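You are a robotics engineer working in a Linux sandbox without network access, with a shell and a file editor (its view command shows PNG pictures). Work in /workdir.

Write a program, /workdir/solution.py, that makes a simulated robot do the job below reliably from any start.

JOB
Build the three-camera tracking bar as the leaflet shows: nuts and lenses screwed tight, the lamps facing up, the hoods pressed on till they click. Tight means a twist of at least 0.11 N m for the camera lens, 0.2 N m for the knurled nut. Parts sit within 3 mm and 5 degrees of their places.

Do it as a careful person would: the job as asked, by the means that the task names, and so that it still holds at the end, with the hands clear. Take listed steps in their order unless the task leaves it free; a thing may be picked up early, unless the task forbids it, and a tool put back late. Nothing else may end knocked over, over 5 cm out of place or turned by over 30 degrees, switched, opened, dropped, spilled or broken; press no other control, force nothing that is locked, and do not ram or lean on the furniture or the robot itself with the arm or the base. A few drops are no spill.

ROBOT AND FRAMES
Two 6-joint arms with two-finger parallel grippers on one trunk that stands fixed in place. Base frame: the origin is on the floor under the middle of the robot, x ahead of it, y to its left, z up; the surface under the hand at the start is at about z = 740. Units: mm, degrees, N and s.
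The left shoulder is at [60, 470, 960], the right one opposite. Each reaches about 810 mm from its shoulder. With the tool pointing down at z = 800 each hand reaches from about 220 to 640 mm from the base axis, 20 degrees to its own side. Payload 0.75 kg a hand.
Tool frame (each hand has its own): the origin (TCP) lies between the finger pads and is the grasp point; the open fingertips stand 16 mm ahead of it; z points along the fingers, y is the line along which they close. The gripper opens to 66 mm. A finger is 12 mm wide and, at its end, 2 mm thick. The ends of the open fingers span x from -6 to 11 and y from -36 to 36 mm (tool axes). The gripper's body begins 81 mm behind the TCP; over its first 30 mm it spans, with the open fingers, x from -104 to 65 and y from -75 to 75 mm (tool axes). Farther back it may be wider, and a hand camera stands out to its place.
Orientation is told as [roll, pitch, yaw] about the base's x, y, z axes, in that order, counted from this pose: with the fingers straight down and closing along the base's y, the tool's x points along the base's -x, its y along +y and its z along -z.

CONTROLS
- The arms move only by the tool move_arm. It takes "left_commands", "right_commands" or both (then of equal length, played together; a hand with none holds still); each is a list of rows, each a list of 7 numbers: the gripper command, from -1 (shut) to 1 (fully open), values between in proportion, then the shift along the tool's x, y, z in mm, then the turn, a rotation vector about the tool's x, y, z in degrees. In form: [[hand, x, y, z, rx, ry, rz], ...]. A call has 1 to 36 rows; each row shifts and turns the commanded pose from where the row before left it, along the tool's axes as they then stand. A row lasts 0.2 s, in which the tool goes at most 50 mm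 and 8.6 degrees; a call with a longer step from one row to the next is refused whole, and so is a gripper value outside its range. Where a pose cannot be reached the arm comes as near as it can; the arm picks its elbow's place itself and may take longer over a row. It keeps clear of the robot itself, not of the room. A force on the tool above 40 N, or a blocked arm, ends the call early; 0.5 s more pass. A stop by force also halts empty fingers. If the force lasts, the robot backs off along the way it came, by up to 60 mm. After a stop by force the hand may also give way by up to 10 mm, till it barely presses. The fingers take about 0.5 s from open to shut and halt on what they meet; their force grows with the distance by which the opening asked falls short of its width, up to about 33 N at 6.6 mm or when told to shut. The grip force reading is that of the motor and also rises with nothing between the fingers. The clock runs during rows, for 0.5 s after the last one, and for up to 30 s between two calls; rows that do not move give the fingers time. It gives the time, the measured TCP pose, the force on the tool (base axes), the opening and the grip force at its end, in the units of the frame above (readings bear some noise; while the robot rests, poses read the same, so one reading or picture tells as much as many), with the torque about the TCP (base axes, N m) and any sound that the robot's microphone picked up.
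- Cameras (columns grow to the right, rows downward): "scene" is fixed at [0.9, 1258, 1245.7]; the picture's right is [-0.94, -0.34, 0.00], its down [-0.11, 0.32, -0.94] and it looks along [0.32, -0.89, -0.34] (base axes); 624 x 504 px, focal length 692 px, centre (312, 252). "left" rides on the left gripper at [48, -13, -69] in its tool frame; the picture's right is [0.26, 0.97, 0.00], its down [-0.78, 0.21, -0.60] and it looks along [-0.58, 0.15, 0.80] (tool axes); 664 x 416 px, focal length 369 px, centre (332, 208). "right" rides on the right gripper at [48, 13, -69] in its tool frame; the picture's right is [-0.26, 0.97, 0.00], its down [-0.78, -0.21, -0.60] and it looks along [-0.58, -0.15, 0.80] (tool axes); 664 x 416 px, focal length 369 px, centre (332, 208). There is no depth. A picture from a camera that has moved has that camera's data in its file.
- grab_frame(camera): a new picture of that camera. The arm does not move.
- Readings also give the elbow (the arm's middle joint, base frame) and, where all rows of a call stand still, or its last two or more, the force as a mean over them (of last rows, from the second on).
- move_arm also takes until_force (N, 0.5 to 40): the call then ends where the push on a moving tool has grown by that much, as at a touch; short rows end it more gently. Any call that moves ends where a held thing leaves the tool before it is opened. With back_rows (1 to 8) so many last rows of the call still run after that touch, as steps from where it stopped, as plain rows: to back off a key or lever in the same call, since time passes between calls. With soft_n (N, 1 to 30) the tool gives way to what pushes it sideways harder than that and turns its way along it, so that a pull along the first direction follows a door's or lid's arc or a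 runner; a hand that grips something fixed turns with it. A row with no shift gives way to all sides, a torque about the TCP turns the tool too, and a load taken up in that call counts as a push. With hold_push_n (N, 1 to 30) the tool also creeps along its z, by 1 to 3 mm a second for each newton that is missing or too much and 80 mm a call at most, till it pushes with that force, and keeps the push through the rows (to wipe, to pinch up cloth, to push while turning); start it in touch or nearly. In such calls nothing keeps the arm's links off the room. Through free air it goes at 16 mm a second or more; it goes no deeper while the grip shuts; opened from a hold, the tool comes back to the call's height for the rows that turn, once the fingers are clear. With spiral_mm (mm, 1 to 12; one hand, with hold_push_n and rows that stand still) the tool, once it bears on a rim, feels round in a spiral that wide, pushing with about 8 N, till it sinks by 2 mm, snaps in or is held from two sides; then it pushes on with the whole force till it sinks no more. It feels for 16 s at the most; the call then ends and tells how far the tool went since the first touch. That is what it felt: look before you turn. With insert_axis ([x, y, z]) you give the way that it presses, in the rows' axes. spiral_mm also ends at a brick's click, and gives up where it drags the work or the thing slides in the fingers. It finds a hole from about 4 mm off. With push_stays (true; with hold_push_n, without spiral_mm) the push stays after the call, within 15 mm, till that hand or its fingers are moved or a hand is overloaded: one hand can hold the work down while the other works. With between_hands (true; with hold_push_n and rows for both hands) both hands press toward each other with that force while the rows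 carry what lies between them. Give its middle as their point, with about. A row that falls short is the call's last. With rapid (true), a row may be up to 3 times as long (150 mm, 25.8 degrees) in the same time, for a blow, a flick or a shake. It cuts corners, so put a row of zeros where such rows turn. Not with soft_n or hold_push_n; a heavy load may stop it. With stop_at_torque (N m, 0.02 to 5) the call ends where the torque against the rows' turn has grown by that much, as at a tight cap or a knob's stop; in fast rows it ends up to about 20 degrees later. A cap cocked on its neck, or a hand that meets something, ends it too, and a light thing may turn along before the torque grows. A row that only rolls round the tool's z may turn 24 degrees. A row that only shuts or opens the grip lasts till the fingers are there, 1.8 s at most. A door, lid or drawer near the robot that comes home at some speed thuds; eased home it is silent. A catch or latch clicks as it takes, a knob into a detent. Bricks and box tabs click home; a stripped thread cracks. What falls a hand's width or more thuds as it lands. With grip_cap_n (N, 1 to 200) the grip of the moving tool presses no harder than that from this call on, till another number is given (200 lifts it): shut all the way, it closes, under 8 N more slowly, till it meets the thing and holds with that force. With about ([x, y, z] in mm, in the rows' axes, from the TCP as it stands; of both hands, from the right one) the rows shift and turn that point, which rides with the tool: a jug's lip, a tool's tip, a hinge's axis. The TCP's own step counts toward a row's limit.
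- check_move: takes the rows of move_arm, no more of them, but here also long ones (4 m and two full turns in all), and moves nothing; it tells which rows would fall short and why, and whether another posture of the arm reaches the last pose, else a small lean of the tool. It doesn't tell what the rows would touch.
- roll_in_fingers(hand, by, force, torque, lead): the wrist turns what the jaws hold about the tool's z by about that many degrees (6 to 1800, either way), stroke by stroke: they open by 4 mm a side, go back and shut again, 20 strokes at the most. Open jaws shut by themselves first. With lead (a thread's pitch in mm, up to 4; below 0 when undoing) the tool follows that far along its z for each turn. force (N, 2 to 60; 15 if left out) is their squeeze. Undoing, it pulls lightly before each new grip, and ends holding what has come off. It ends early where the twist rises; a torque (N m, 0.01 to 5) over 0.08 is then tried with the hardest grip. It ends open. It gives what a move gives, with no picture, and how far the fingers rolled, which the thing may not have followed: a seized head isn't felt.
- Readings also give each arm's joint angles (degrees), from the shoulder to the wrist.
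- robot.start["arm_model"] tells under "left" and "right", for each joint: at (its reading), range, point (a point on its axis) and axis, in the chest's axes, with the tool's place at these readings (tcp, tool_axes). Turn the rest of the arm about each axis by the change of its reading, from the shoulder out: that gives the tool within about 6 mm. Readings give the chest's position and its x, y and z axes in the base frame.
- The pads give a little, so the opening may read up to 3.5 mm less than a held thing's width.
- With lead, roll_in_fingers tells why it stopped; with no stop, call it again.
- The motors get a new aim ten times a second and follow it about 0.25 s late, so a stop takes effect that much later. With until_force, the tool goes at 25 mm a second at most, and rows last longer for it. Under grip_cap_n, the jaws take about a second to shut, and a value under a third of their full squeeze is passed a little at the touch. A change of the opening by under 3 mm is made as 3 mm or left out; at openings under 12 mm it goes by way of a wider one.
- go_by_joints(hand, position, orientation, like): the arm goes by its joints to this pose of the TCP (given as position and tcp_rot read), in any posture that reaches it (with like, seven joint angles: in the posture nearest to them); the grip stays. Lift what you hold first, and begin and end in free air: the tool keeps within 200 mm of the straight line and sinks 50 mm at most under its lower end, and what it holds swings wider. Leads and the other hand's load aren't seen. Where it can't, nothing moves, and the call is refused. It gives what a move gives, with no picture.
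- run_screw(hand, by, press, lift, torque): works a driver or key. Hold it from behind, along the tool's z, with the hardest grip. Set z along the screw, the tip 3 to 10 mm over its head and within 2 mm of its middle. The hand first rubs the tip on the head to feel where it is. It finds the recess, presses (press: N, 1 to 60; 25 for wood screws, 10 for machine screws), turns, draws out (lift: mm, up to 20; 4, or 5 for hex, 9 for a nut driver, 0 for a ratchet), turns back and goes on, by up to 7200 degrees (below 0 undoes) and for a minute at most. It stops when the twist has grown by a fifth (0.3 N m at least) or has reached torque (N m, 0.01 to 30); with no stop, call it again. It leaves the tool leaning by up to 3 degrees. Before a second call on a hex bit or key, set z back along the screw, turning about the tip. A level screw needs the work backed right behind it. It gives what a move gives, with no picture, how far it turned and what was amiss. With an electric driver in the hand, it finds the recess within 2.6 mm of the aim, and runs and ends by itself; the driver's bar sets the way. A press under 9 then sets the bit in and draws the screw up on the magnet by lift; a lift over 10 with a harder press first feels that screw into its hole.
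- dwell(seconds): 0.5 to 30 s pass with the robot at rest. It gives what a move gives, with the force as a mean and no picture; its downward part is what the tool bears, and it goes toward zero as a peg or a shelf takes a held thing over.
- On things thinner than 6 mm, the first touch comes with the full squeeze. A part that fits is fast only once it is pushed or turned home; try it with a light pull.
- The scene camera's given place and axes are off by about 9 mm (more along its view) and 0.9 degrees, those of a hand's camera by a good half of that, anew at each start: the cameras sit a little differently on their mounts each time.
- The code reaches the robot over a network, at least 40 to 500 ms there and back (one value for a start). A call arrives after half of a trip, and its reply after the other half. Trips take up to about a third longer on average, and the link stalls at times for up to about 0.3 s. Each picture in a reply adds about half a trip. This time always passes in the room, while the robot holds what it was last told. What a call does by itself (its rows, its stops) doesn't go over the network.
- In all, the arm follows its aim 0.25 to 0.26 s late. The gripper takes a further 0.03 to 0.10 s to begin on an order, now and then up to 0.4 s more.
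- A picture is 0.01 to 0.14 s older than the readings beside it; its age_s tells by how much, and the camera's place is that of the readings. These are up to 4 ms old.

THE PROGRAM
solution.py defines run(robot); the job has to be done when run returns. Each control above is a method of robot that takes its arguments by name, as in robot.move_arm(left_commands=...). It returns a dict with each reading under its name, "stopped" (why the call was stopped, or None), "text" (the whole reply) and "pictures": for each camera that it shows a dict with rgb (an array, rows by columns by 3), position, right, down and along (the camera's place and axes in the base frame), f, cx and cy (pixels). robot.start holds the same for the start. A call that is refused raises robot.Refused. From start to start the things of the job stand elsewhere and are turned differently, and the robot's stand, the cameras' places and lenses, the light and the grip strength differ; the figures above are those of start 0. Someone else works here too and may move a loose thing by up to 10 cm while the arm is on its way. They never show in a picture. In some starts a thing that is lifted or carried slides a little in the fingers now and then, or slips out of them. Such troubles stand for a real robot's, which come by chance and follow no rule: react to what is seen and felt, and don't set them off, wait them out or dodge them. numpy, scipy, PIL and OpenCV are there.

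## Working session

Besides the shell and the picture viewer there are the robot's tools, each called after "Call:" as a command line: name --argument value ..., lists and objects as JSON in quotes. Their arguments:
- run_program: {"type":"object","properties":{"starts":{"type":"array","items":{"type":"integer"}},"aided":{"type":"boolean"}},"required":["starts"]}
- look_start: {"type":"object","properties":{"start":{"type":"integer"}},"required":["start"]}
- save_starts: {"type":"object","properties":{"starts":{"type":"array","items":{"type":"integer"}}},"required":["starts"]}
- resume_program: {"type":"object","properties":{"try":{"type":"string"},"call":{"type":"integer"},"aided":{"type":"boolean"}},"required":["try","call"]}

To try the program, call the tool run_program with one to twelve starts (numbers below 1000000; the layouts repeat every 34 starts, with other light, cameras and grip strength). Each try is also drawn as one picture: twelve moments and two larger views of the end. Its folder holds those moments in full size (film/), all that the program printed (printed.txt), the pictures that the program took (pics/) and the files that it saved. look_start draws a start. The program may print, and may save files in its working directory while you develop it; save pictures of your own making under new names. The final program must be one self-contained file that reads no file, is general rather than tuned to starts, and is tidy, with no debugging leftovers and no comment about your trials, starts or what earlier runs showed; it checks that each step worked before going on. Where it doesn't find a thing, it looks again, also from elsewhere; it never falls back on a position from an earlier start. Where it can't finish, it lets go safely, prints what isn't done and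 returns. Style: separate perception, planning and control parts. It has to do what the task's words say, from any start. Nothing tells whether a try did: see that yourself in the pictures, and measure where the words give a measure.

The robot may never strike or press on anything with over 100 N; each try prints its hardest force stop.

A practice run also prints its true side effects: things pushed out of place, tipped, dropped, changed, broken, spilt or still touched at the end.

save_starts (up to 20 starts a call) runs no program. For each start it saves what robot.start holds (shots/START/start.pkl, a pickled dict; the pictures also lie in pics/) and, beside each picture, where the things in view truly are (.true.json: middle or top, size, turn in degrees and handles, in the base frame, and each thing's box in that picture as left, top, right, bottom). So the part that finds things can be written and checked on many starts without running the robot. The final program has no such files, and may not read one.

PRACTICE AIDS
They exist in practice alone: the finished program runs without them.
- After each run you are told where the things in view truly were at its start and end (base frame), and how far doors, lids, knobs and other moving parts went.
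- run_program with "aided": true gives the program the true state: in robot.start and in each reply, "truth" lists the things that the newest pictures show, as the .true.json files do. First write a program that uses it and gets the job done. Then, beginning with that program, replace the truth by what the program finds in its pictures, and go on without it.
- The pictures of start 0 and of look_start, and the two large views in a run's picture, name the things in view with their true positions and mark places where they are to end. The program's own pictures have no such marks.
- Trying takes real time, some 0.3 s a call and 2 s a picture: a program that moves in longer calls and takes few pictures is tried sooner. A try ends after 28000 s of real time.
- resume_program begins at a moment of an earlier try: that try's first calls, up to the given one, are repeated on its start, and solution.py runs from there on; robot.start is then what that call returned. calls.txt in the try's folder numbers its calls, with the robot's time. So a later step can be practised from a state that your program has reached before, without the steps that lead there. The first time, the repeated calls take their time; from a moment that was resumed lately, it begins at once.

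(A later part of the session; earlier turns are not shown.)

```bash
cd /workdir; cat src/a_geometry.py src/b_kinematics.py src/c_vision.py
```

```text
import cv2
import numpy as np
from scipy import ndimage, optimize
from scipy.spatial.transform import Rotation


# ======================================================================================
# Geometry
# ======================================================================================

X, Y, Z = np.eye(3)
TOOL_DOWN = np.diag([-1.0, 1.0, -1.0])


def unit(v):
    v = np.asarray(v, float)
    return v / np.maximum(np.linalg.norm(v, axis=-1, keepdims=True), 1e-12)


def turn(rotvec):
    """Rotation matrix of a rotation vector (radians)."""
    return cv2.Rodrigues(np.asarray(rotvec, float).reshape(3))[0]


def turn_about(axis, degrees):
    return turn(unit(axis) * np.radians(degrees))


def rotvec_of(rotation):
    return Rotation.from_matrix(rotation).as_rotvec()


def turn_between(a, b):
    """Shortest rotation that takes direction a to direction b."""
    a, b = unit(a), unit(b)
    axis = np.cross(a, b)
    return turn(unit(axis) * np.arctan2(np.linalg.norm(axis), a @ b))


def angle_between(a, b):
    return float(np.degrees(np.arccos(np.clip(unit(a) @ unit(b), -1, 1))))


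def wrap(angle, period=360.0):
    return (angle + period / 2) % period - period / 2


def heading(v):
    return float(np.degrees(np.arctan2(v[1], v[0])))


def level(degrees):
    """Horizontal unit vector with this heading."""
    return np.array([np.cos(np.radians(degrees)), np.sin(np.radians(degrees)), 0.0])


def frame(rotation=None, position=(0, 0, 0)):
    pose = np.eye(4)
    if rotation is not None:
        pose[:3, :3] = rotation
    pose[:3, 3] = position
    return pose


def shift(x=0.0, y=0.0, z=0.0):
    return frame(None, (x, y, z))


def moved(pose, by):
    return frame(pose[:3, :3], pose[:3, 3] + by)


def inverse(pose):
    return frame(pose[:3, :3].T, -pose[:3, :3].T @ pose[:3, 3])


def carry(pose, points):
    return np.asarray(points, float) @ pose[:3, :3].T + pose[:3, 3]


def nudge(step):
    """Pose of a six-vector: shift in mm, then rotation vector in radians."""
    return frame(turn(step[3:]), step[:3])


def step_of(pose):
    return np.r_[pose[:3, 3], rotvec_of(pose[:3, :3])]


def adjoint(pose):
    """Takes a small step in the pose's own frame to the frame that the pose is given in."""
    rotation, (x, y, z) = pose[:3, :3], pose[:3, 3]
    cross = np.array([[0, -z, y], [z, 0, -x], [-y, x, 0]])
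    return np.block([[rotation, cross @ rotation], [np.zeros((3, 3)), rotation]])


def spread(mm, degrees):
    """Covariance of a pose from standard deviations along and about its axes."""
    return np.diag(np.r_[np.broadcast_to(mm, 3), np.radians(np.broadcast_to(degrees, 3))] ** 2)


def nearest_rotation(matrix):
    u, _, vt = np.linalg.svd(matrix)
    return u @ vt
from a_geometry import *
# ======================================================================================
# Kinematics
# ======================================================================================

WRIST_TO_TCP = 200.0


class Chain:
    """The six joints of one arm, as the robot describes them. Angles are in radians."""

    def __init__(self, model, chest):
        self.listed = [i for i, axis in enumerate(model["axis"]) if np.any(axis)]
        self.home = self.angles(model["at"])
        self.low, self.high = np.radians(model["range"])[self.listed].T
        self.points = carry(chest, np.array(model["point"])[self.listed])
        self.axes = unit(np.array(model["axis"])[self.listed] @ chest[:3, :3].T)
        self.tool = chest @ frame(nearest_rotation(np.array(model["tool_axes"]).T), model["tcp"])
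        self.shoulder = self.points[1]

    def angles(self, readings):
        return np.radians(readings)[self.listed]

    def pose_and_jacobian(self, joints):
        rotation, position = np.eye(3), np.zeros(3)
        axes, points = np.empty((2, 6, 3))
        for i, angle in enumerate(joints - self.home):
            axes[i], points[i] = rotation @ self.axes[i], rotation @ self.points[i] + position
            rotation = rotation @ turn(self.axes[i] * angle)
            position = points[i] - rotation @ self.points[i]
        pose = frame(rotation, position) @ self.tool
        return pose, np.vstack([np.cross(axes, pose[:3, 3] - points).T, axes.T])

    def pose(self, joints):
        return self.pose_and_jacobian(joints)[0]

    def nearest(self, pose, joints):
        """The joint angles that come nearest to a pose, sought from the given ones, and the miss in mm."""
        scale = np.repeat([1.0, WRIST_TO_TCP], 3)
        for _ in range(25):
            now, jacobian = self.pose_and_jacobian(joints)
            miss = scale * np.r_[pose[:3, 3] - now[:3, 3], rotvec_of(pose[:3, :3] @ now[:3, :3].T)]
            if np.linalg.norm(miss) < 0.01:
                break
            jacobian *= scale[:, None]
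            step = np.linalg.solve(jacobian.T @ jacobian + 4 * np.eye(6), jacobian.T @ miss)
            joints = joints + step / max(1.0, np.abs(step).max() / 0.4)
        return joints, np.linalg.norm(miss)

    def stretch(self, pose):
        """How far the wrist is from the shoulder with the tool at this pose."""
        return float(np.linalg.norm(pose[:3, 3] - WRIST_TO_TCP * pose[:3, 2] - self.shoulder))

    def posture(self, pose):
        """Joint angles for a pose with the elbow up and the wrist bent down, or None."""
        wrist = pose[:3, 3] - WRIST_TO_TCP * pose[:3, 2] - self.shoulder
        joints = np.radians([0.0, 10.0, 80.0, 0.0, 80.0, 0.0])
        joints[0] = np.radians(heading(wrist)) * self.axes[0, 2]
        now, jacobian = self.pose_and_jacobian(joints)
        twist = turn_between(now[:3, 2], pose[:3, 2]) @ now[:3, 0]
        joints[5] = (np.arctan2(np.cross(twist, pose[:3, 0]) @ pose[:3, 2], twist @ pose[:3, 0])
                     * np.sign(jacobian[3:, 5] @ now[:3, 2]))
        joints, miss = self.nearest(pose, joints)
        joints[5] = wrap(joints[5], 2 * np.pi)
        return joints if miss < 0.1 and joints[4] > np.radians(12) and self.allows(joints) else None

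    def allows(self, joints, margin=np.radians(9)):
        return bool(np.all(joints > self.low + margin) and np.all(joints < self.high - margin))


def orientation(roll, pitch, yaw):
    """The tool's axes for angles as the robot tells them."""
    return Rotation.from_euler("xyz", (roll, pitch, yaw), degrees=True).as_matrix() @ TOOL_DOWN


def hand_axes(yaw, lean=0.0):
    """Tool axes with the hand camera facing along yaw, and the fingers leaning that way by lean."""
    return turn_about(Z, yaw) @ turn_about(Y, -lean) @ TOOL_DOWN
from a_geometry import *
# ======================================================================================
# Perception: pictures, edge models and their fitting
# ======================================================================================

RED, GREEN, BLUE, LIGHT, ANY = range(5)      # what changes across an edge
CUE_STEP = np.array([0.10, 0.06, 0.05, 0.22, 0.10])    # a clear change of each cue


class Box:
    def __init__(self, size, bottom, top, at=(0.0, 0.0)):
        half = np.broadcast_to(size, 2) / 2
        self.low = np.r_[np.subtract(at, half), bottom]
        self.high = np.r_[np.add(at, half), top]

    def shifted(self, by):
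        return Box((self.high - self.low)[:2], self.low[2] + by[2], self.high[2] + by[2],
                   (self.high + self.low)[:2] / 2 + by[:2])

    def span(self, eye, rays):
        """Where each ray from the eye enters and leaves, in lengths of the ray."""
        rays = np.where(np.abs(rays) < 1e-9, 1e-9, rays)
        a, b = (self.low - eye) / rays, (self.high - eye) / rays
        return np.minimum(a, b).max(1), np.maximum(a, b).min(1)


class Cylinder:
    def __init__(self, diameter, bottom, top, at=(0.0, 0.0)):
        self.radius, self.bottom, self.top, self.at = diameter / 2, bottom, top, np.array(at, float)

    def shifted(self, by):
        return Cylinder(2 * self.radius, self.bottom + by[2], self.top + by[2], self.at + by[:2])

    def span(self, eye, rays):
        offset, flat = eye[:2] - self.at, rays[:, :2]
        a, b = np.maximum((flat ** 2).sum(1), 1e-12), flat @ offset
        root = b * b - a * (offset @ offset - self.radius ** 2)
        width = np.sqrt(np.maximum(root, 0))
        rise = np.where(np.abs(rays[:, 2]) < 1e-9, 1e-9, rays[:, 2])
        low, high = (self.bottom - eye[2]) / rise, (self.top - eye[2]) / rise
        enter = np.maximum((-b - width) / a, np.minimum(low, high))
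        leave = np.minimum((-b + width) / a, np.maximum(low, high))
        return enter, np.where(root > 0, leave, enter - 1)


class Shape:
    """A part as the cameras see it: solids that hide things, and points along its edges.

    Each edge point has a tangent, a direction to its inner side, and two cues: one for when it
    is seen against the part itself and one for when it is on the outline. A cue is (channel,
    sign of the inner side), or None where that edge is of no use.
    """

    def __init__(self, outline):
        self.outline = outline
        self.solids, self.barrels = [], []
        self.points, self.tangents, self.inwards = np.zeros((3, 0, 3))
        self.cues = np.zeros((0, 4), int)

    def solid(self, body, *holes):
        self.solids.append((body, holes))

    def include(self, other, x, z):
        """Adds another shape, fitted at this place along and above this one's origin."""
        by = np.array([x, 0.0, z])
        self.solids += [(body.shifted(by), [hole.shifted(by) for hole in holes]) for body, holes in other.solids]
        self.barrels += [(radius, at + by[:2], heights + z, cues) for radius, at, heights, cues in other.barrels]
        self.points = np.vstack([self.points, other.points + by])
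        self.tangents = np.vstack([self.tangents, other.tangents])
        self.inwards = np.vstack([self.inwards, other.inwards])
        self.cues = np.vstack([self.cues, other.cues])

    def _cues(self, cue, outline, count):
        outline = self.outline if outline == "same" else outline
        return np.tile([*(cue or (-1, 0)), *(outline or (-1, 0))], (count, 1))

    def _add(self, points, tangents, inwards, cue, outline):
        self.points = np.vstack([self.points, points])
        self.tangents = np.vstack([self.tangents, np.broadcast_to(tangents, points.shape)])
        self.inwards = np.vstack([self.inwards, np.broadcast_to(inwards, points.shape)])
        self.cues = np.vstack([self.cues, self._cues(cue, outline, len(points))])

    def line(self, a, b, inward, cue=None, outline="same", gap=2.5):
        a, b = np.array(a, float), np.array(b, float)
        count = max(2, round(np.linalg.norm(b - a) / gap))
        part = (np.arange(count)[:, None] + 0.5) / count
        self._add(a + part * (b - a), unit(b - a), unit(inward), cue, outline)

    def rectangle(self, size, z, cue=None, at=(0, 0), slope=0.0, corner=1.0, **options):
        half, middle = np.broadcast_to(size, 2) / 2, np.r_[at, z]
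        for out, along, reach, length in ((X, Y, *half), (Y, X, *half[::-1])):
            for side in (-1, 1):
                mid, arm = middle + side * reach * out, (length - corner) * along
                self.line(mid - arm, mid + arm, slope * Z - side * out, cue, **options)

    def uprights(self, size, bottom, top, cue=None, **options):
        half = np.broadcast_to(size, 2) / 2
        for sx, sy in ((1, 1), (1, -1), (-1, 1), (-1, -1)):
            x, y = half * (sx, sy)
            self.line((x, y, bottom), (x, y, top), (-sx, -sy, 0), cue, **options)

    def circle(self, diameter, z, cue=None, at=(0, 0), slope=0.0, outline="same", count=40):
        angle = np.arange(count) * 2 * np.pi / count
        out = np.c_[np.cos(angle), np.sin(angle), np.zeros(count)]
        self._add(np.r_[at, z] + out * diameter / 2, np.cross(Z, out), unit(slope * Z - out), cue, outline)

    def barrel(self, diameter, bottom, top, cue=None, at=(0, 0), outline="same", count=8):
        heights = bottom + (np.arange(count) + 0.5) / count * (top - bottom)
        self.barrels.append((diameter / 2, np.array(at, float), heights, self._cues(cue, outline, count)))

    def blocks(self, eye, rays, before=np.inf):
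        """Which rays from the eye (in the part's frame) meet it before that length."""
        blocked = np.zeros(len(rays), bool)
        for body, holes in self.solids:
            enter, leave = body.span(eye, rays)
            enter, leave = np.maximum(enter, 0), np.minimum(leave, before)
            hit = leave > enter
            for hole in holes if hit.any() else ():
                hole_enter, hole_leave = hole.span(eye, rays)
                hit &= ~((hole_enter <= enter + 1e-6) & (hole_leave >= leave - 1e-6))
            blocked |= hit
        return blocked

    def seen_from(self, eye):
        """The visible edge points: (points, tangents, inward directions, channels, signs)."""
        lists = [[self.points], [self.tangents], [self.inwards], [self.cues]]
        for radius, at, heights, cues in self.barrels:
            offset = eye[:2] - at
            distance = np.linalg.norm(offset)
            for side in (-1, 1) if distance > 1.05 * radius else ():
                out = level(heading(offset) + side * np.degrees(np.arccos(radius / distance)))
                points = np.r_[at, 0] + radius * out + heights[:, None] * Z
                for collected, new in zip(lists, (points, Z + 0 * points, 0 * points - out, cues)):
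                    collected.append(new)
        points, tangents, inwards, cues = map(np.vstack, lists)
        rays = points - eye
        across = unit(np.cross(rays, tangents))
        across *= np.sign((across * inwards).sum(1, keepdims=True) + 1e-9)
        short = 1 - 0.4 / np.linalg.norm(rays, axis=1)
        visible = ~self.blocks(eye, rays - 0.1 * across, short)
        on_outline = ~self.blocks(eye, rays - 0.6 * across)
        cue = np.where(on_outline[:, None], cues[:, 2:], cues[:, :2])
        keep = visible & (cue[:, 0] >= 0)
        return points[keep], tangents[keep], across[keep], cue[keep, 0], cue[keep, 1]


def table_colour(rgb):
    """The colour of the bare table, which is the largest light, nearly grey area in a picture."""
    pixels = np.asarray(rgb, float)[::4, ::4].reshape(-1, 3)
    high, low = pixels.max(1), pixels.min(1)
    pale = pixels[high - low < 0.4 * high]
    return np.median(pale[pale.sum(1) > 0.7 * np.percentile(pale.sum(1), 95)], axis=0)


def camera_pose(shot):
    return frame(nearest_rotation(np.array([shot["right"], shot["down"], shot["along"]], float).T), shot["position"])


class Picture:
    """One picture of a hand camera, in colours relative to the table's, and the camera's true pose."""

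    def __init__(self, shot, table_colour, pose):
        self.f, self.centre = shot["f"], np.array([shot["cx"], shot["cy"]]) - 0.5
        self.height, self.width = shot["rgb"].shape[:2]
        self.pose = pose
        self.free = np.ones((self.height, self.width), bool)
        self.colour = cv2.GaussianBlur(np.float32(shot["rgb"] / table_colour), (0, 0), 0.8)
        red, green, blue = self.colour.transpose(2, 0, 1)
        total = red + green + blue + 0.25
        self.channels = np.stack([(2 * red - green - blue) / total / 2, (2 * green - red - blue) / total / 2,
                                  (2 * blue - red - green) / total / 2, np.log(total)])

    def on_plane(self, pixels, z):
        """Where the rays through these pixels meet a level plane."""
        rays = self.rays(pixels) @ self.pose[:3, :3].T
        return self.pose[:3, 3] + rays * (z - self.pose[2, 3]) / np.minimum(rays[..., 2:], -1e-3)

    def pixels_of(self, points):
        return self.pixels(carry(inverse(self.pose), points))

    def pixels(self, points):
        """Pixels of points given in the camera's frame."""
        return points[..., :2] / np.maximum(points[..., 2:], 1e-3) * self.f + self.centre

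    def rays(self, pixels):
        pixels = np.asarray(pixels, float)
        return np.concatenate([(pixels - self.centre) / self.f, np.ones_like(pixels[..., :1])], -1)

    def usable(self, pixels):
        column, row = np.round(pixels).astype(int).T
        inside = (column >= 3) & (column < self.width - 3) & (row >= 3) & (row < self.height - 3)
        return inside & self.free[row.clip(0, self.height - 1), column.clip(0, self.width - 1)]

    def sample(self, layer, pixels):
        pixels = pixels.astype(np.float32)
        return cv2.remap(layer, pixels[..., 0], pixels[..., 1], cv2.INTER_LINEAR, borderMode=cv2.BORDER_REPLICATE)


class Edges:
    """The edges of a shape as they fall in a picture, with the shape at a pose in the camera's frame."""

    def __init__(self, picture, shape, pose, hidden_by=()):
        points, tangents, inwards, channels, signs = shape.seen_from(inverse(pose)[:3, 3])
        seen = carry(pose, points)
        pixels = picture.pixels(seen)
        keep = (seen[:, 2] > 20) & picture.usable(pixels.clip(-9, 9999))
        for other, other_pose in hidden_by:
            back = inverse(other_pose)
            keep &= ~other.blocks(back[:3, 3], seen @ back[:3, :3].T, 0.99)
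        along = unit(picture.pixels(carry(pose, points + 0.1 * tangents)) - pixels)
        inner = picture.pixels(carry(pose, points + 0.1 * inwards)) - pixels
        normals = along[:, ::-1] * (1, -1)
        normals *= np.sign((normals * inner).sum(1, keepdims=True) + 1e-12)
        self.picture, self.points, self.pixels = picture, points[keep], pixels[keep]
        self.normals, self.channels, self.signs = normals[keep], channels[keep], signs[keep]

    def strengths(self, reach):
        """How clear an edge of the right kind is at each whole pixel along each normal."""
        steps = np.arange(-reach - 1, reach + 2)
        line = self.pixels[:, None] + steps[None, :, None] * self.normals[:, None]
        side = self.normals[:, None, ::-1] * (1, -1)
        profiles = np.stack([sum(self.picture.sample(layer, line + k * side) for k in (-1.2, 0, 1.2)) / 3
                             for layer in self.picture.channels])
        slopes = profiles[..., 2:] - profiles[..., :-2]
        mixed = np.sqrt(9 * (slopes[:3] ** 2).sum(0) + slopes[3] ** 2)
        slopes = np.concatenate([slopes, mixed[None]])[self.channels, np.arange(len(line))]
        signs = np.where(self.channels == ANY, 1, self.signs)
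        return slopes * (signs / CUE_STEP[self.channels])[:, None]

    def match(self, reach):
        """Offset along each normal to the likeliest edge, and that edge's strength."""
        strength = self.strengths(reach + 1)
        left, mid, right = strength[:, :-2], strength[:, 1:-1], strength[:, 2:]
        steps = np.arange(-reach, reach + 1)
        merit = np.where((mid >= left) & (mid > right), np.sqrt(mid.clip(0, 3)), 0)
        best = (merit * np.exp(-(steps / reach) ** 2)).argmax(1)
        left, mid, right, merit = (a[np.arange(len(best)), best] for a in (left, mid, right, merit))
        offsets = steps[best] + ((left - right) / np.minimum(left - 2 * mid + right, -1e-6) / 2).clip(-0.5, 0.5)
        open_view = self.picture.usable(self.pixels + offsets[:, None] * self.normals)
        return offsets, merit ** 2 * open_view

    def best_slide(self, reach, step=2):
        """The shift in the picture, up to reach pixels, at which most edges fall on edges."""
        strength = ndimage.maximum_filter1d(self.strengths(int(1.42 * reach) + 2).clip(0, 1), step + 1, axis=1)
        steps = np.arange(-reach, reach + 1, step)
        slides = np.stack(np.meshgrid(steps, steps), -1).reshape(-1, 2)
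        index = np.round(self.normals @ slides.T).astype(int) + strength.shape[1] // 2
        merit = np.take_along_axis(strength, index, 1).mean(0)
        return slides[(merit * (1 - 0.1 * (slides ** 2).sum(1) / reach ** 2)).argmax()]

    def jacobian(self, pose):
        """Where the points fall along their normals at this pose, and how a step of it moves them."""
        seen = carry(pose, self.points)
        offsets = ((self.picture.pixels(seen) - self.pixels) * self.normals).sum(1)
        slope = np.c_[self.normals, -(self.normals * seen[:, :2]).sum(1) / seen[:, 2]]
        slope = (slope * self.picture.f / seen[:, 2:]) @ pose[:3, :3]
        return offsets, np.hstack([slope, np.cross(self.points, slope)])


class Fit:
    """A shape's pose in a camera's frame, with how well the picture bears it out."""

    def __init__(self, pose, information=None, support=0.0, count=0):
        self.pose, self.support, self.count = pose, support, count
        self.information = np.zeros((6, 6)) if information is None else information


def fit_shape(picture, shape, guess, doubt, slide=0, reaches=(8, 5, 3, 3), hidden_by=()):
    """Fits a shape's edges to a picture. guess is in the camera's frame, doubt its covariance."""
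    pose, prior = guess, np.linalg.inv(doubt)
    for round_, reach in enumerate(((slide,) if slide else ()) + tuple(reaches)):
        edges = Edges(picture, shape, pose, hidden_by)
        if len(edges.points) < 12:
            return Fit(guess)
        if slide and round_ == 0:
            wanted, clear = edges.normals @ edges.best_slide(slide), np.ones(len(edges.points))
        else:
            wanted, clear = edges.match(reach)
        trust = clear.clip(0, 1) * (clear > 0.2) * min(1.0, 60 / len(clear))
        for scale in (reach, reach / 2, reach / 3, reach / 4):
            offsets, jacobian = edges.jacobian(pose)
            miss = wanted - offsets
            weights = trust / (1 + (miss / scale) ** 2) ** 2
            information = jacobian.T @ (jacobian * weights[:, None])
            pull = jacobian.T @ (weights * miss) + prior @ step_of(inverse(pose) @ guess)
            pose = pose @ nudge(np.linalg.solve(information + prior, pull))
    agreed = (np.abs(wanted - edges.jacobian(pose)[0]) < 1.3) * (2 * clear).clip(0, 1)
    return Fit(pose, information, float(agreed.mean()), len(agreed))
```

```bash
cd /workdir; cat src/d_parts.py src/e_finding.py src/g_arm.py
```

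```text
from c_vision import *
# ======================================================================================
# Perception: the parts' looks and measures (mm; a part's origin is the middle of its foot)
# ======================================================================================

TABLE = 740.0
STATIONS = (-160.0, 0.0, 160.0)          # pockets, along the chassis
STUDS = (-80.0, 80.0)
BOARDS = (-116.0, -44.0, 44.0, 116.0)    # green circuit boards


def chassis_shape():
    shape = Shape((RED, 1))
    shape.solid(Box((420.6, 68.6), 3.3, 11))
    shape.solid(Box((420.6, 68.6), 3.3, 15.3), Box((411, 58.8), -1, 99))
    shape.rectangle((420.6, 68.6), 15.3, slope=-1, gap=4)
    shape.rectangle((420.6, 68.6), 3.3, slope=1, gap=4)
    for x in STATIONS:
        shape.solid(Box(41.7, 11, 18.1, (x, 0)), Box(34.2, -1, 99, (x, 0)))
        shape.solid(Box(41.7, 11, 19.7, (x, 0)), Box(37.3, -1, 99, (x, 0)))
        shape.rectangle(41.7, 19.7, (RED, -1), (x, 0), outline=None)
        shape.rectangle(34.2, 18.1, (RED, 1), (x, 0))
    for x in BOARDS:
        shape.rectangle((32.1, 24.3), 11.6, (GREEN, 1), (x, 0))
    for x in STUDS:
        shape.solid(Cylinder(14, 11, 40.5, (x, 0)))
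        shape.solid(Cylinder(8.3, 11, 59, (x, 0)))
    return shape


def cover_shape():
    shape = Shape((LIGHT, -1))
    shape.solid(Box((410, 57.8), 0, 32.9))
    shape.rectangle((410, 57.8), 32.9, (ANY, 1), slope=-1, gap=4)
    shape.rectangle((410, 57.8), 0, slope=1, gap=4)
    shape.uprights((410, 57.8), 0, 32.9)
    for x in STATIONS:
        shape.solid(Cylinder(46.5, 32.9, 35.7, (x, 0)), Cylinder(44.4, 0, 99, (x, 0)))
        shape.circle(31.2, 33, (ANY, 1), (x, 0))
    for x in STUDS:
        shape.circle(9, 33, (LIGHT, -1), (x, 0), count=16)
    return shape


def camera_shape():
    shape = Shape((ANY, 1))
    shape.solid(Box(33.6, 0, 28.2))
    shape.solid(Box(31.6, 0, 29.4))
    shape.solid(Cylinder(19.8, 0, 35.8))
    shape.rectangle(33.6, 28.2, (ANY, 1), corner=3, slope=-1)
    shape.rectangle(33.6, 0.2, corner=3, slope=1)
    shape.circle(12.7, 37, (BLUE, 1), outline=(BLUE, 1))
    shape.circle(19.8, 35.8, (ANY, 1), count=24)
    return shape


def nut_shape():
    shape = Shape((ANY, 1))
    shape.solid(Cylinder(26.5, 5.8, 15.6))
    shape.circle(26.5, 15.6, (ANY, 1), slope=-1)
    shape.circle(26.5, 5.8, slope=1)
    shape.circle(8.2, 16, (LIGHT, -1), count=20)
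    shape.barrel(26.5, 6.8, 14.6, count=5)
    return shape


def lens_shape():
    shape = Shape((LIGHT, -1))
    shape.solid(Cylinder(26.8, 0.4, 33.7))
    shape.circle(26.8, 0.4, slope=1)
    shape.circle(26.8, 33.7, slope=-1)
    shape.barrel(26.8, 1, 12.7)
    shape.barrel(27.7, 17, 31)
    shape.circle(27.1, 13.9, (LIGHT, 1), slope=100, outline=None)
    shape.circle(27.1, 15.7, (LIGHT, 1), slope=-100, outline=None)
    shape.circle(20, 33.8, (BLUE, 1))
    return shape


def tube_shape(cue, outer, inner, height):
    shape = Shape((cue, 1))
    shape.solid(Cylinder(outer, 0, height), Cylinder(inner, -1, 99))
    shape.circle(outer, height, slope=-1, count=60)
    shape.circle(outer, 0, slope=1, count=60)
    shape.barrel(outer, 0, height)
    shape.circle(inner, height, (LIGHT, -1), outline=(cue, -1), count=48)
    shape.circle(inner, 0, slope=-1, outline=(cue, -1), count=48)
    return shape


def fingers_shape(opening):
    """The finger tips' outline in the tool frame."""
    shape = Shape((LIGHT, -1))
    for side in (-1, 1):
        far, near = (np.array([x, side * opening / 2, 17.2]) for x in (-0.8, 9.1))
        outer = near + side * 2.17 * Y
        shape.line(far + 0.7 * X, near - 0.7 * X, (0, side, -1), (LIGHT, -1), gap=0.7)
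        shape.line(far - Z / 2, far + 40 * np.array([-0.362, side * 0.1, -1]), (1, side, 0), (LIGHT, -1), gap=1.5)
        shape.line(outer - Z / 2, outer + 30 * np.array([0.195, side * 0.428, -1]), (-1, -side * 0.2, -0.3),
                   (LIGHT, -1), gap=1.5)
    return shape


FINGER_HULLS = (np.array([(-0.8, 0, 17.2), (9.1, 0, 17.2), (9.1, 2.2, 17.2), (-0.8, 2.2, 17.2),
                          (-22.5, 6, -43), (20.8, 4, -43), (20.8, 28, -43), (-22.5, 28, -43)]),
                np.array([(x, y, z) for x, z in ((20, -36), (28.5, -47), (28.5, -60), (-20, -60), (-20, -36))
                          for y in (5, 32)]))


def finger_mask(picture, mount, opening, margin=5):
    """The pixels that the hand's own fingers cover."""
    mask = np.zeros((picture.height, picture.width), np.uint8)
    for side in (-1, 1):
        for hull in FINGER_HULLS:
            corners = carry(inverse(mount), (hull + opening / 2 * Y) * (1, side, 1))
            corners[:, 2] = np.maximum(corners[:, 2], 2)
            cv2.fillConvexPoly(mask, cv2.convexHull(picture.pixels(corners).round().astype(np.int32)), 1)
    return cv2.dilate(mask, cv2.getStructuringElement(cv2.MORPH_ELLIPSE, (2 * margin + 1,) * 2)) > 0
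from b_kinematics import *
from d_parts import *
import itertools
# ======================================================================================
# Perception: finding things in a picture
# ======================================================================================

CHASSIS_SHAPE = chassis_shape()


def blobs(mask, least=12):
    """Middle, area and mask of each connected patch."""
    count, labels, stats, middles = cv2.connectedComponentsWithStats(mask.astype(np.uint8))
    return [(middles[i], stats[i, cv2.CC_STAT_AREA], labels == i) for i in range(1, count)
            if stats[i, cv2.CC_STAT_AREA] >= least]


def surroundings(patch, width):
    return (cv2.dilate(patch.astype(np.uint8), np.ones((2 * width + 1,) * 2)) > 0) & ~patch


def find_chassis(picture):
    """Fits the bare chassis from pairs of its green boards; needs only a rough camera pose."""
    red, eye = picture.channels[RED] > 0.15, picture.pose[:3, 3]
    boards = [picture.on_plane(middle, TABLE + 11.6)
              for middle, _, patch in blobs((picture.channels[GREEN] > 0.08) & picture.free, 40)
              if red[surroundings(patch, 5)].mean() > 0.2]
    fits = []
    for a, b in itertools.combinations(sorted(boards, key=lambda point: point[1]), 2):
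        for first, second in zip(BOARDS, BOARDS[1:]):
            scale = (second - first) / np.linalg.norm(b - a)
            if 0.8 < scale < 1.25:
                guess = frame(turn_about(Z, heading(b - a)), eye + scale * (a - eye)) @ shift(-first, 0, -11.6)
                fits.append(fit_shape(picture, CHASSIS_SHAPE, inverse(picture.pose) @ guess,
                                      spread(15, 5), reaches=(14, 9, 5, 3, 3)))
    fits = [fit for fit in fits if fit.support > 0.75 and fit.count > 150]
    return max(fits, key=lambda fit: fit.support ** 3 * fit.count, default=None)


def find_fingers(picture, mount, opening):
    """Fits the finger tips, which tells how the camera really sits on the hand."""
    doubt = adjoint(mount) @ spread((4, 4, 8), 0.3) @ adjoint(mount).T
    fit = fit_shape(picture, fingers_shape(opening), inverse(mount), doubt, reaches=(60, 40, 25, 12, 6, 3, 3))
    return fit if fit.support > 0.8 else None


def misfit(fit, pose, noise):
    """How far a pose in the camera's frame is from a fit, in standard deviations."""
    covariance = np.linalg.inv(4 * fit.information + 1e-6 * np.eye(6)) + noise
    return np.linalg.solve(np.linalg.cholesky(covariance), step_of(inverse(fit.pose) @ pose))


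class Calibration:
    """What an arm's readings leave out: each joint's offset and the camera's true place on the hand."""

    def __init__(self, chain, given_mount):
        self.chain, self.given_mount = chain, given_mount
        self.finger_fits, self.sightings = [], []
        self.set(np.zeros(12))

    DOUBT = np.r_[np.radians([1.2, 0.8, 0.8, 3, 1.5, 4]), 4, 4, 8, np.radians([0.35] * 3)]

    def set(self, values):
        self.values, self.offsets, self.mount = values, values[:6], self.given_mount @ nudge(values[6:])

    def tool(self, joints):
        return self.chain.pose(joints + self.offsets)

    def misfits(self, places):
        """All misfits of this arm's pictures, with the chassis at these places."""
        found = [self.values / self.DOUBT]
        found += [misfit(fit, inverse(self.mount), spread(0.3, 0.1)) for fit in self.finger_fits]
        for joints, fit, place in self.sightings:
            lever = adjoint(inverse(self.mount @ fit.pose))
            seen = inverse(self.tool(joints) @ self.mount) @ places[place]
            found.append(misfit(fit, seen, lever @ spread(0.7, 0.25) @ lever.T))
        return np.concatenate(found)


def on_table(x, y, yaw):
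    return frame(turn_about(Z, yaw), (x, y, TABLE))


def calibrate(calibrations):
    """Adjusts the arms' calibrations together, so that all their views of the chassis agree."""
    starts = {}
    for calibration in calibrations:
        for joints, fit, place in calibration.sightings:
            pose = calibration.tool(joints) @ calibration.mount @ fit.pose
            starts[place] = (*pose[:2, 3], heading(pose[:3, 0]))
    scale = np.r_[np.tile(Calibration.DOUBT, len(calibrations)), np.ones(3 * len(starts))]

    def misfits(values):
        own, shared = np.split(values * scale, [12 * len(calibrations)])
        places = {place: on_table(*value) for place, value in zip(starts, shared.reshape(-1, 3))}
        for calibration, value in zip(calibrations, own.reshape(-1, 12)):
            calibration.set(value)
        return np.concatenate([calibration.misfits(places) for calibration in calibrations])

    values = np.concatenate([calibration.values for calibration in calibrations] + list(starts.values())) / scale
    return misfits(optimize.least_squares(misfits, values, loss="soft_l1", f_scale=2.0, max_nfev=20).x)
from e_finding import *
# ======================================================================================
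# Control: the arms
# ======================================================================================

FULL_OPENING = 66.0
ROW_SHIFT, ROW_TURN, ROWS_PER_CALL = 46.0, 8.0, 36
FRICTION_BAND = np.radians([0.33, 0.62, 0.36, 0.08, 0.03, 0.1])    # how far each joint trails its aim


class Setback(Exception):
    """A step did not go as planned; the job looks again and tries anew."""


def eased(length):
    """Fractions of a way that takes length rows at full speed, with a gentle start and end."""
    count = max(2, int(np.ceil(length)) + 3)
    speeds = np.minimum(np.minimum(np.arange(count) + 1.0, np.arange(count, 0, -1) - 0.5) / 2.5, 1.0)
    return np.cumsum(speeds) / speeds.sum()


def between(a, b, part):
    return frame(a[:3, :3] @ turn(part * rotvec_of(a[:3, :3].T @ b[:3, :3])), a[:3, 3] + part * (b[:3, 3] - a[:3, 3]))


def rows_between(a, b, speed=ROW_SHIFT, swing=ROW_TURN):
    step = step_of(inverse(a) @ b)
    return max(np.linalg.norm(step[:3]) / speed, np.degrees(np.linalg.norm(step[3:])) / swing)


class Arm:
    """One arm with its hand and camera. Poses are true poses: the calibration is applied here.

    A joint only moves once its aim leads it by more than its friction band, so every move is
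    planned in joint angles, and each joint's aim is put ahead by that band.
    """

    def __init__(self, rig, side):
        start = rig.robot.start
        self.rig, self.side, self.sign = rig, side, 1 if side == "left" else -1
        self.chain = Chain(start["arm_model"][side], frame(np.transpose(start["chest axes"]), start["chest position"]))
        self.read(start)
        shot = start["pictures"][side]
        self.calibration = Calibration(self.chain, inverse(self.chain.pose(self.joints)) @ camera_pose(shot))
        self.table_colours = [table_colour(shot["rgb"])]
        self.aim, self.band, self.grip = self.joints, FRICTION_BAND.copy(), FULL_OPENING

    def read(self, reply):
        told = frame(orientation(*reply[self.side + "_tcp_rot"]), reply[self.side + "_position"])
        self.joints = self.chain.nearest(told, self.chain.angles(reply[self.side + "_joint angles"]))[0]
        self.opening = reply[self.side + "_opening"]
        self.force = np.array(reply[self.side + "_ft_force"])

    @property
    def pose(self):
        return self.calibration.tool(self.joints)

    def posture(self, pose):
        joints = self.chain.posture(pose)
        return None if joints is None else joints - self.calibration.offsets

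    def joints_for(self, pose, near):
        return self.chain.nearest(pose, near + self.calibration.offsets)[0] - self.calibration.offsets

    def look(self):
        shot = self.rig.robot.grab_frame(camera=self.side)["pictures"][self.side]
        calibration = self.calibration
        self.joints = self.chain.nearest(camera_pose(shot) @ inverse(calibration.given_mount), self.joints)[0]
        if len(self.table_colours) < 12:
            self.table_colours.append(table_colour(shot["rgb"]))
        picture = Picture(shot, np.median(self.table_colours, axis=0), self.pose @ calibration.mount)
        picture.free = ~finger_mask(picture, calibration.mount, self.opening)
        return picture

    # Paths are lists of joint angles, one for each row.

    def line(self, *poses, speed=ROW_SHIFT, swing=ROW_TURN):
        path, start = [self.joints], self.pose
        for goal in poses:
            for part in eased(rows_between(start, goal, speed, swing)):
                path.append(self.joints_for(between(start, goal, part), path[-1]))
            start = goal
        return path[1:]

    def arc(self, start, goal):
        marks = [self.chain.pose(start + part * (goal - start)) for part in np.linspace(0, 1, 9)]
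        length = 8 * max(rows_between(a, b) for a, b in zip(marks, marks[1:]))
        return [start + part * (goal - start) for part in eased(length)]

    def aims(self, path):
        """The aims that draw the joints along a path against their friction."""
        lead, passed, aims = np.clip(self.aim - self.joints, -self.band, self.band), self.joints, []
        for joints in path:
            moves = np.abs(joints - passed) > np.radians(0.03)
            lead, passed = np.where(moves, np.sign(joints - passed) * self.band, lead), np.where(moves, joints, passed)
            aims.append(joints + lead)
        return aims

    def rows(self, aims):
        rows, before = [], self.chain.pose(self.aim)
        for aim in aims:
            pose = self.chain.pose(aim)
            count = int(rows_between(before, pose, 49, 8.5)) + 1
            for part in range(count):
                step = step_of(inverse(between(before, pose, part / count)) @ between(before, pose, (part + 1) / count))
                rows.append([self.grip / FULL_OPENING * 2 - 1, *step[:3], *np.degrees(step[3:])])
            before = pose
        return np.array(rows).tolist()

    def follow(self, path, rest=1, **options):
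        return self.rig.follow({self: path}, rest, **options)

    def arrive(self):
        """In free air a joint is never farther from its aim than its band."""
        self.aim = self.joints + np.clip(self.aim - self.joints, -self.band, self.band)

    def glide(self, *poses, speed=ROW_SHIFT, swing=ROW_TURN, rest=1):
        """Moves the tool along straight lines through free air."""
        self.follow(self.line(*poses, speed=speed, swing=swing), rest)
        self.arrive()

    def settle(self, pose, within=0.5, tries=6):
        """Brings the tool over a nearby pose. The big joints move in jerks, so the wrist does the last bit."""
        for _ in range(tries):
            now, jacobian = self.chain.pose_and_jacobian(self.joints + self.calibration.offsets)
            gap = np.r_[pose[:3, 3] - now[:3, 3], rotvec_of(pose[:3, :3] @ now[:3, :3].T)]
            step = np.zeros(6)
            step[3:] = np.linalg.lstsq(jacobian[[0, 1, 5], 3:], gap[[0, 1, 5]], rcond=None)[0] * 0.8
            left = gap - jacobian @ step
            if abs(left[2]) > 2.5 or np.linalg.norm(left[3:]) > np.radians(0.8):
                step = np.linalg.solve(jacobian, gap)
            elif np.linalg.norm(gap[:2]) < within and abs(gap[5]) < np.radians(0.6):
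                return True
            length = rows_between(now, self.calibration.tool(self.joints + step), 5, 2) - 1
            self.follow([self.joints + part * step for part in eased(length)], 1)
            self.arrive()
        return False

    def set_grip(self, opening, rest=3, **options):
        self.grip = float(np.clip(opening, 0, FULL_OPENING))
        return self.rig.play({self: [self.aim] * rest}, **options)


class Rig:
    """The robot with both of its arms."""

    def __init__(self, robot):
        self.robot = robot
        self.left, self.right = self.arms = Arm(self, "left"), Arm(self, "right")

    def call(self, control, **arguments):
        reply = getattr(self.robot, control)(**arguments)
        for arm in self.arms:
            arm.read(reply)
        return reply

    def play(self, aims, **options):
        """Sends the arms through lists of aims together."""
        rows = {arm: arm.rows(aims[arm]) for arm in aims}
        length = max(map(len, rows.values()))
        for arm in rows:
            rows[arm] += [rows[arm][-1][:1] + [0.0] * 6] * (length - len(rows[arm]))
            arm.aim = aims[arm][-1]
        for first in range(0, length, ROWS_PER_CALL):
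            commands = {arm.side + "_commands": rows[arm][first:first + ROWS_PER_CALL] for arm in rows}
            reply = self.call("move_arm", **commands, **options)
            if reply["stopped"]:
                break
        return reply

    def follow(self, paths, rest=1, **options):
        return self.play({arm: arm.aims(path + path[-1:] * rest) for arm, path in paths.items()}, **options)
```

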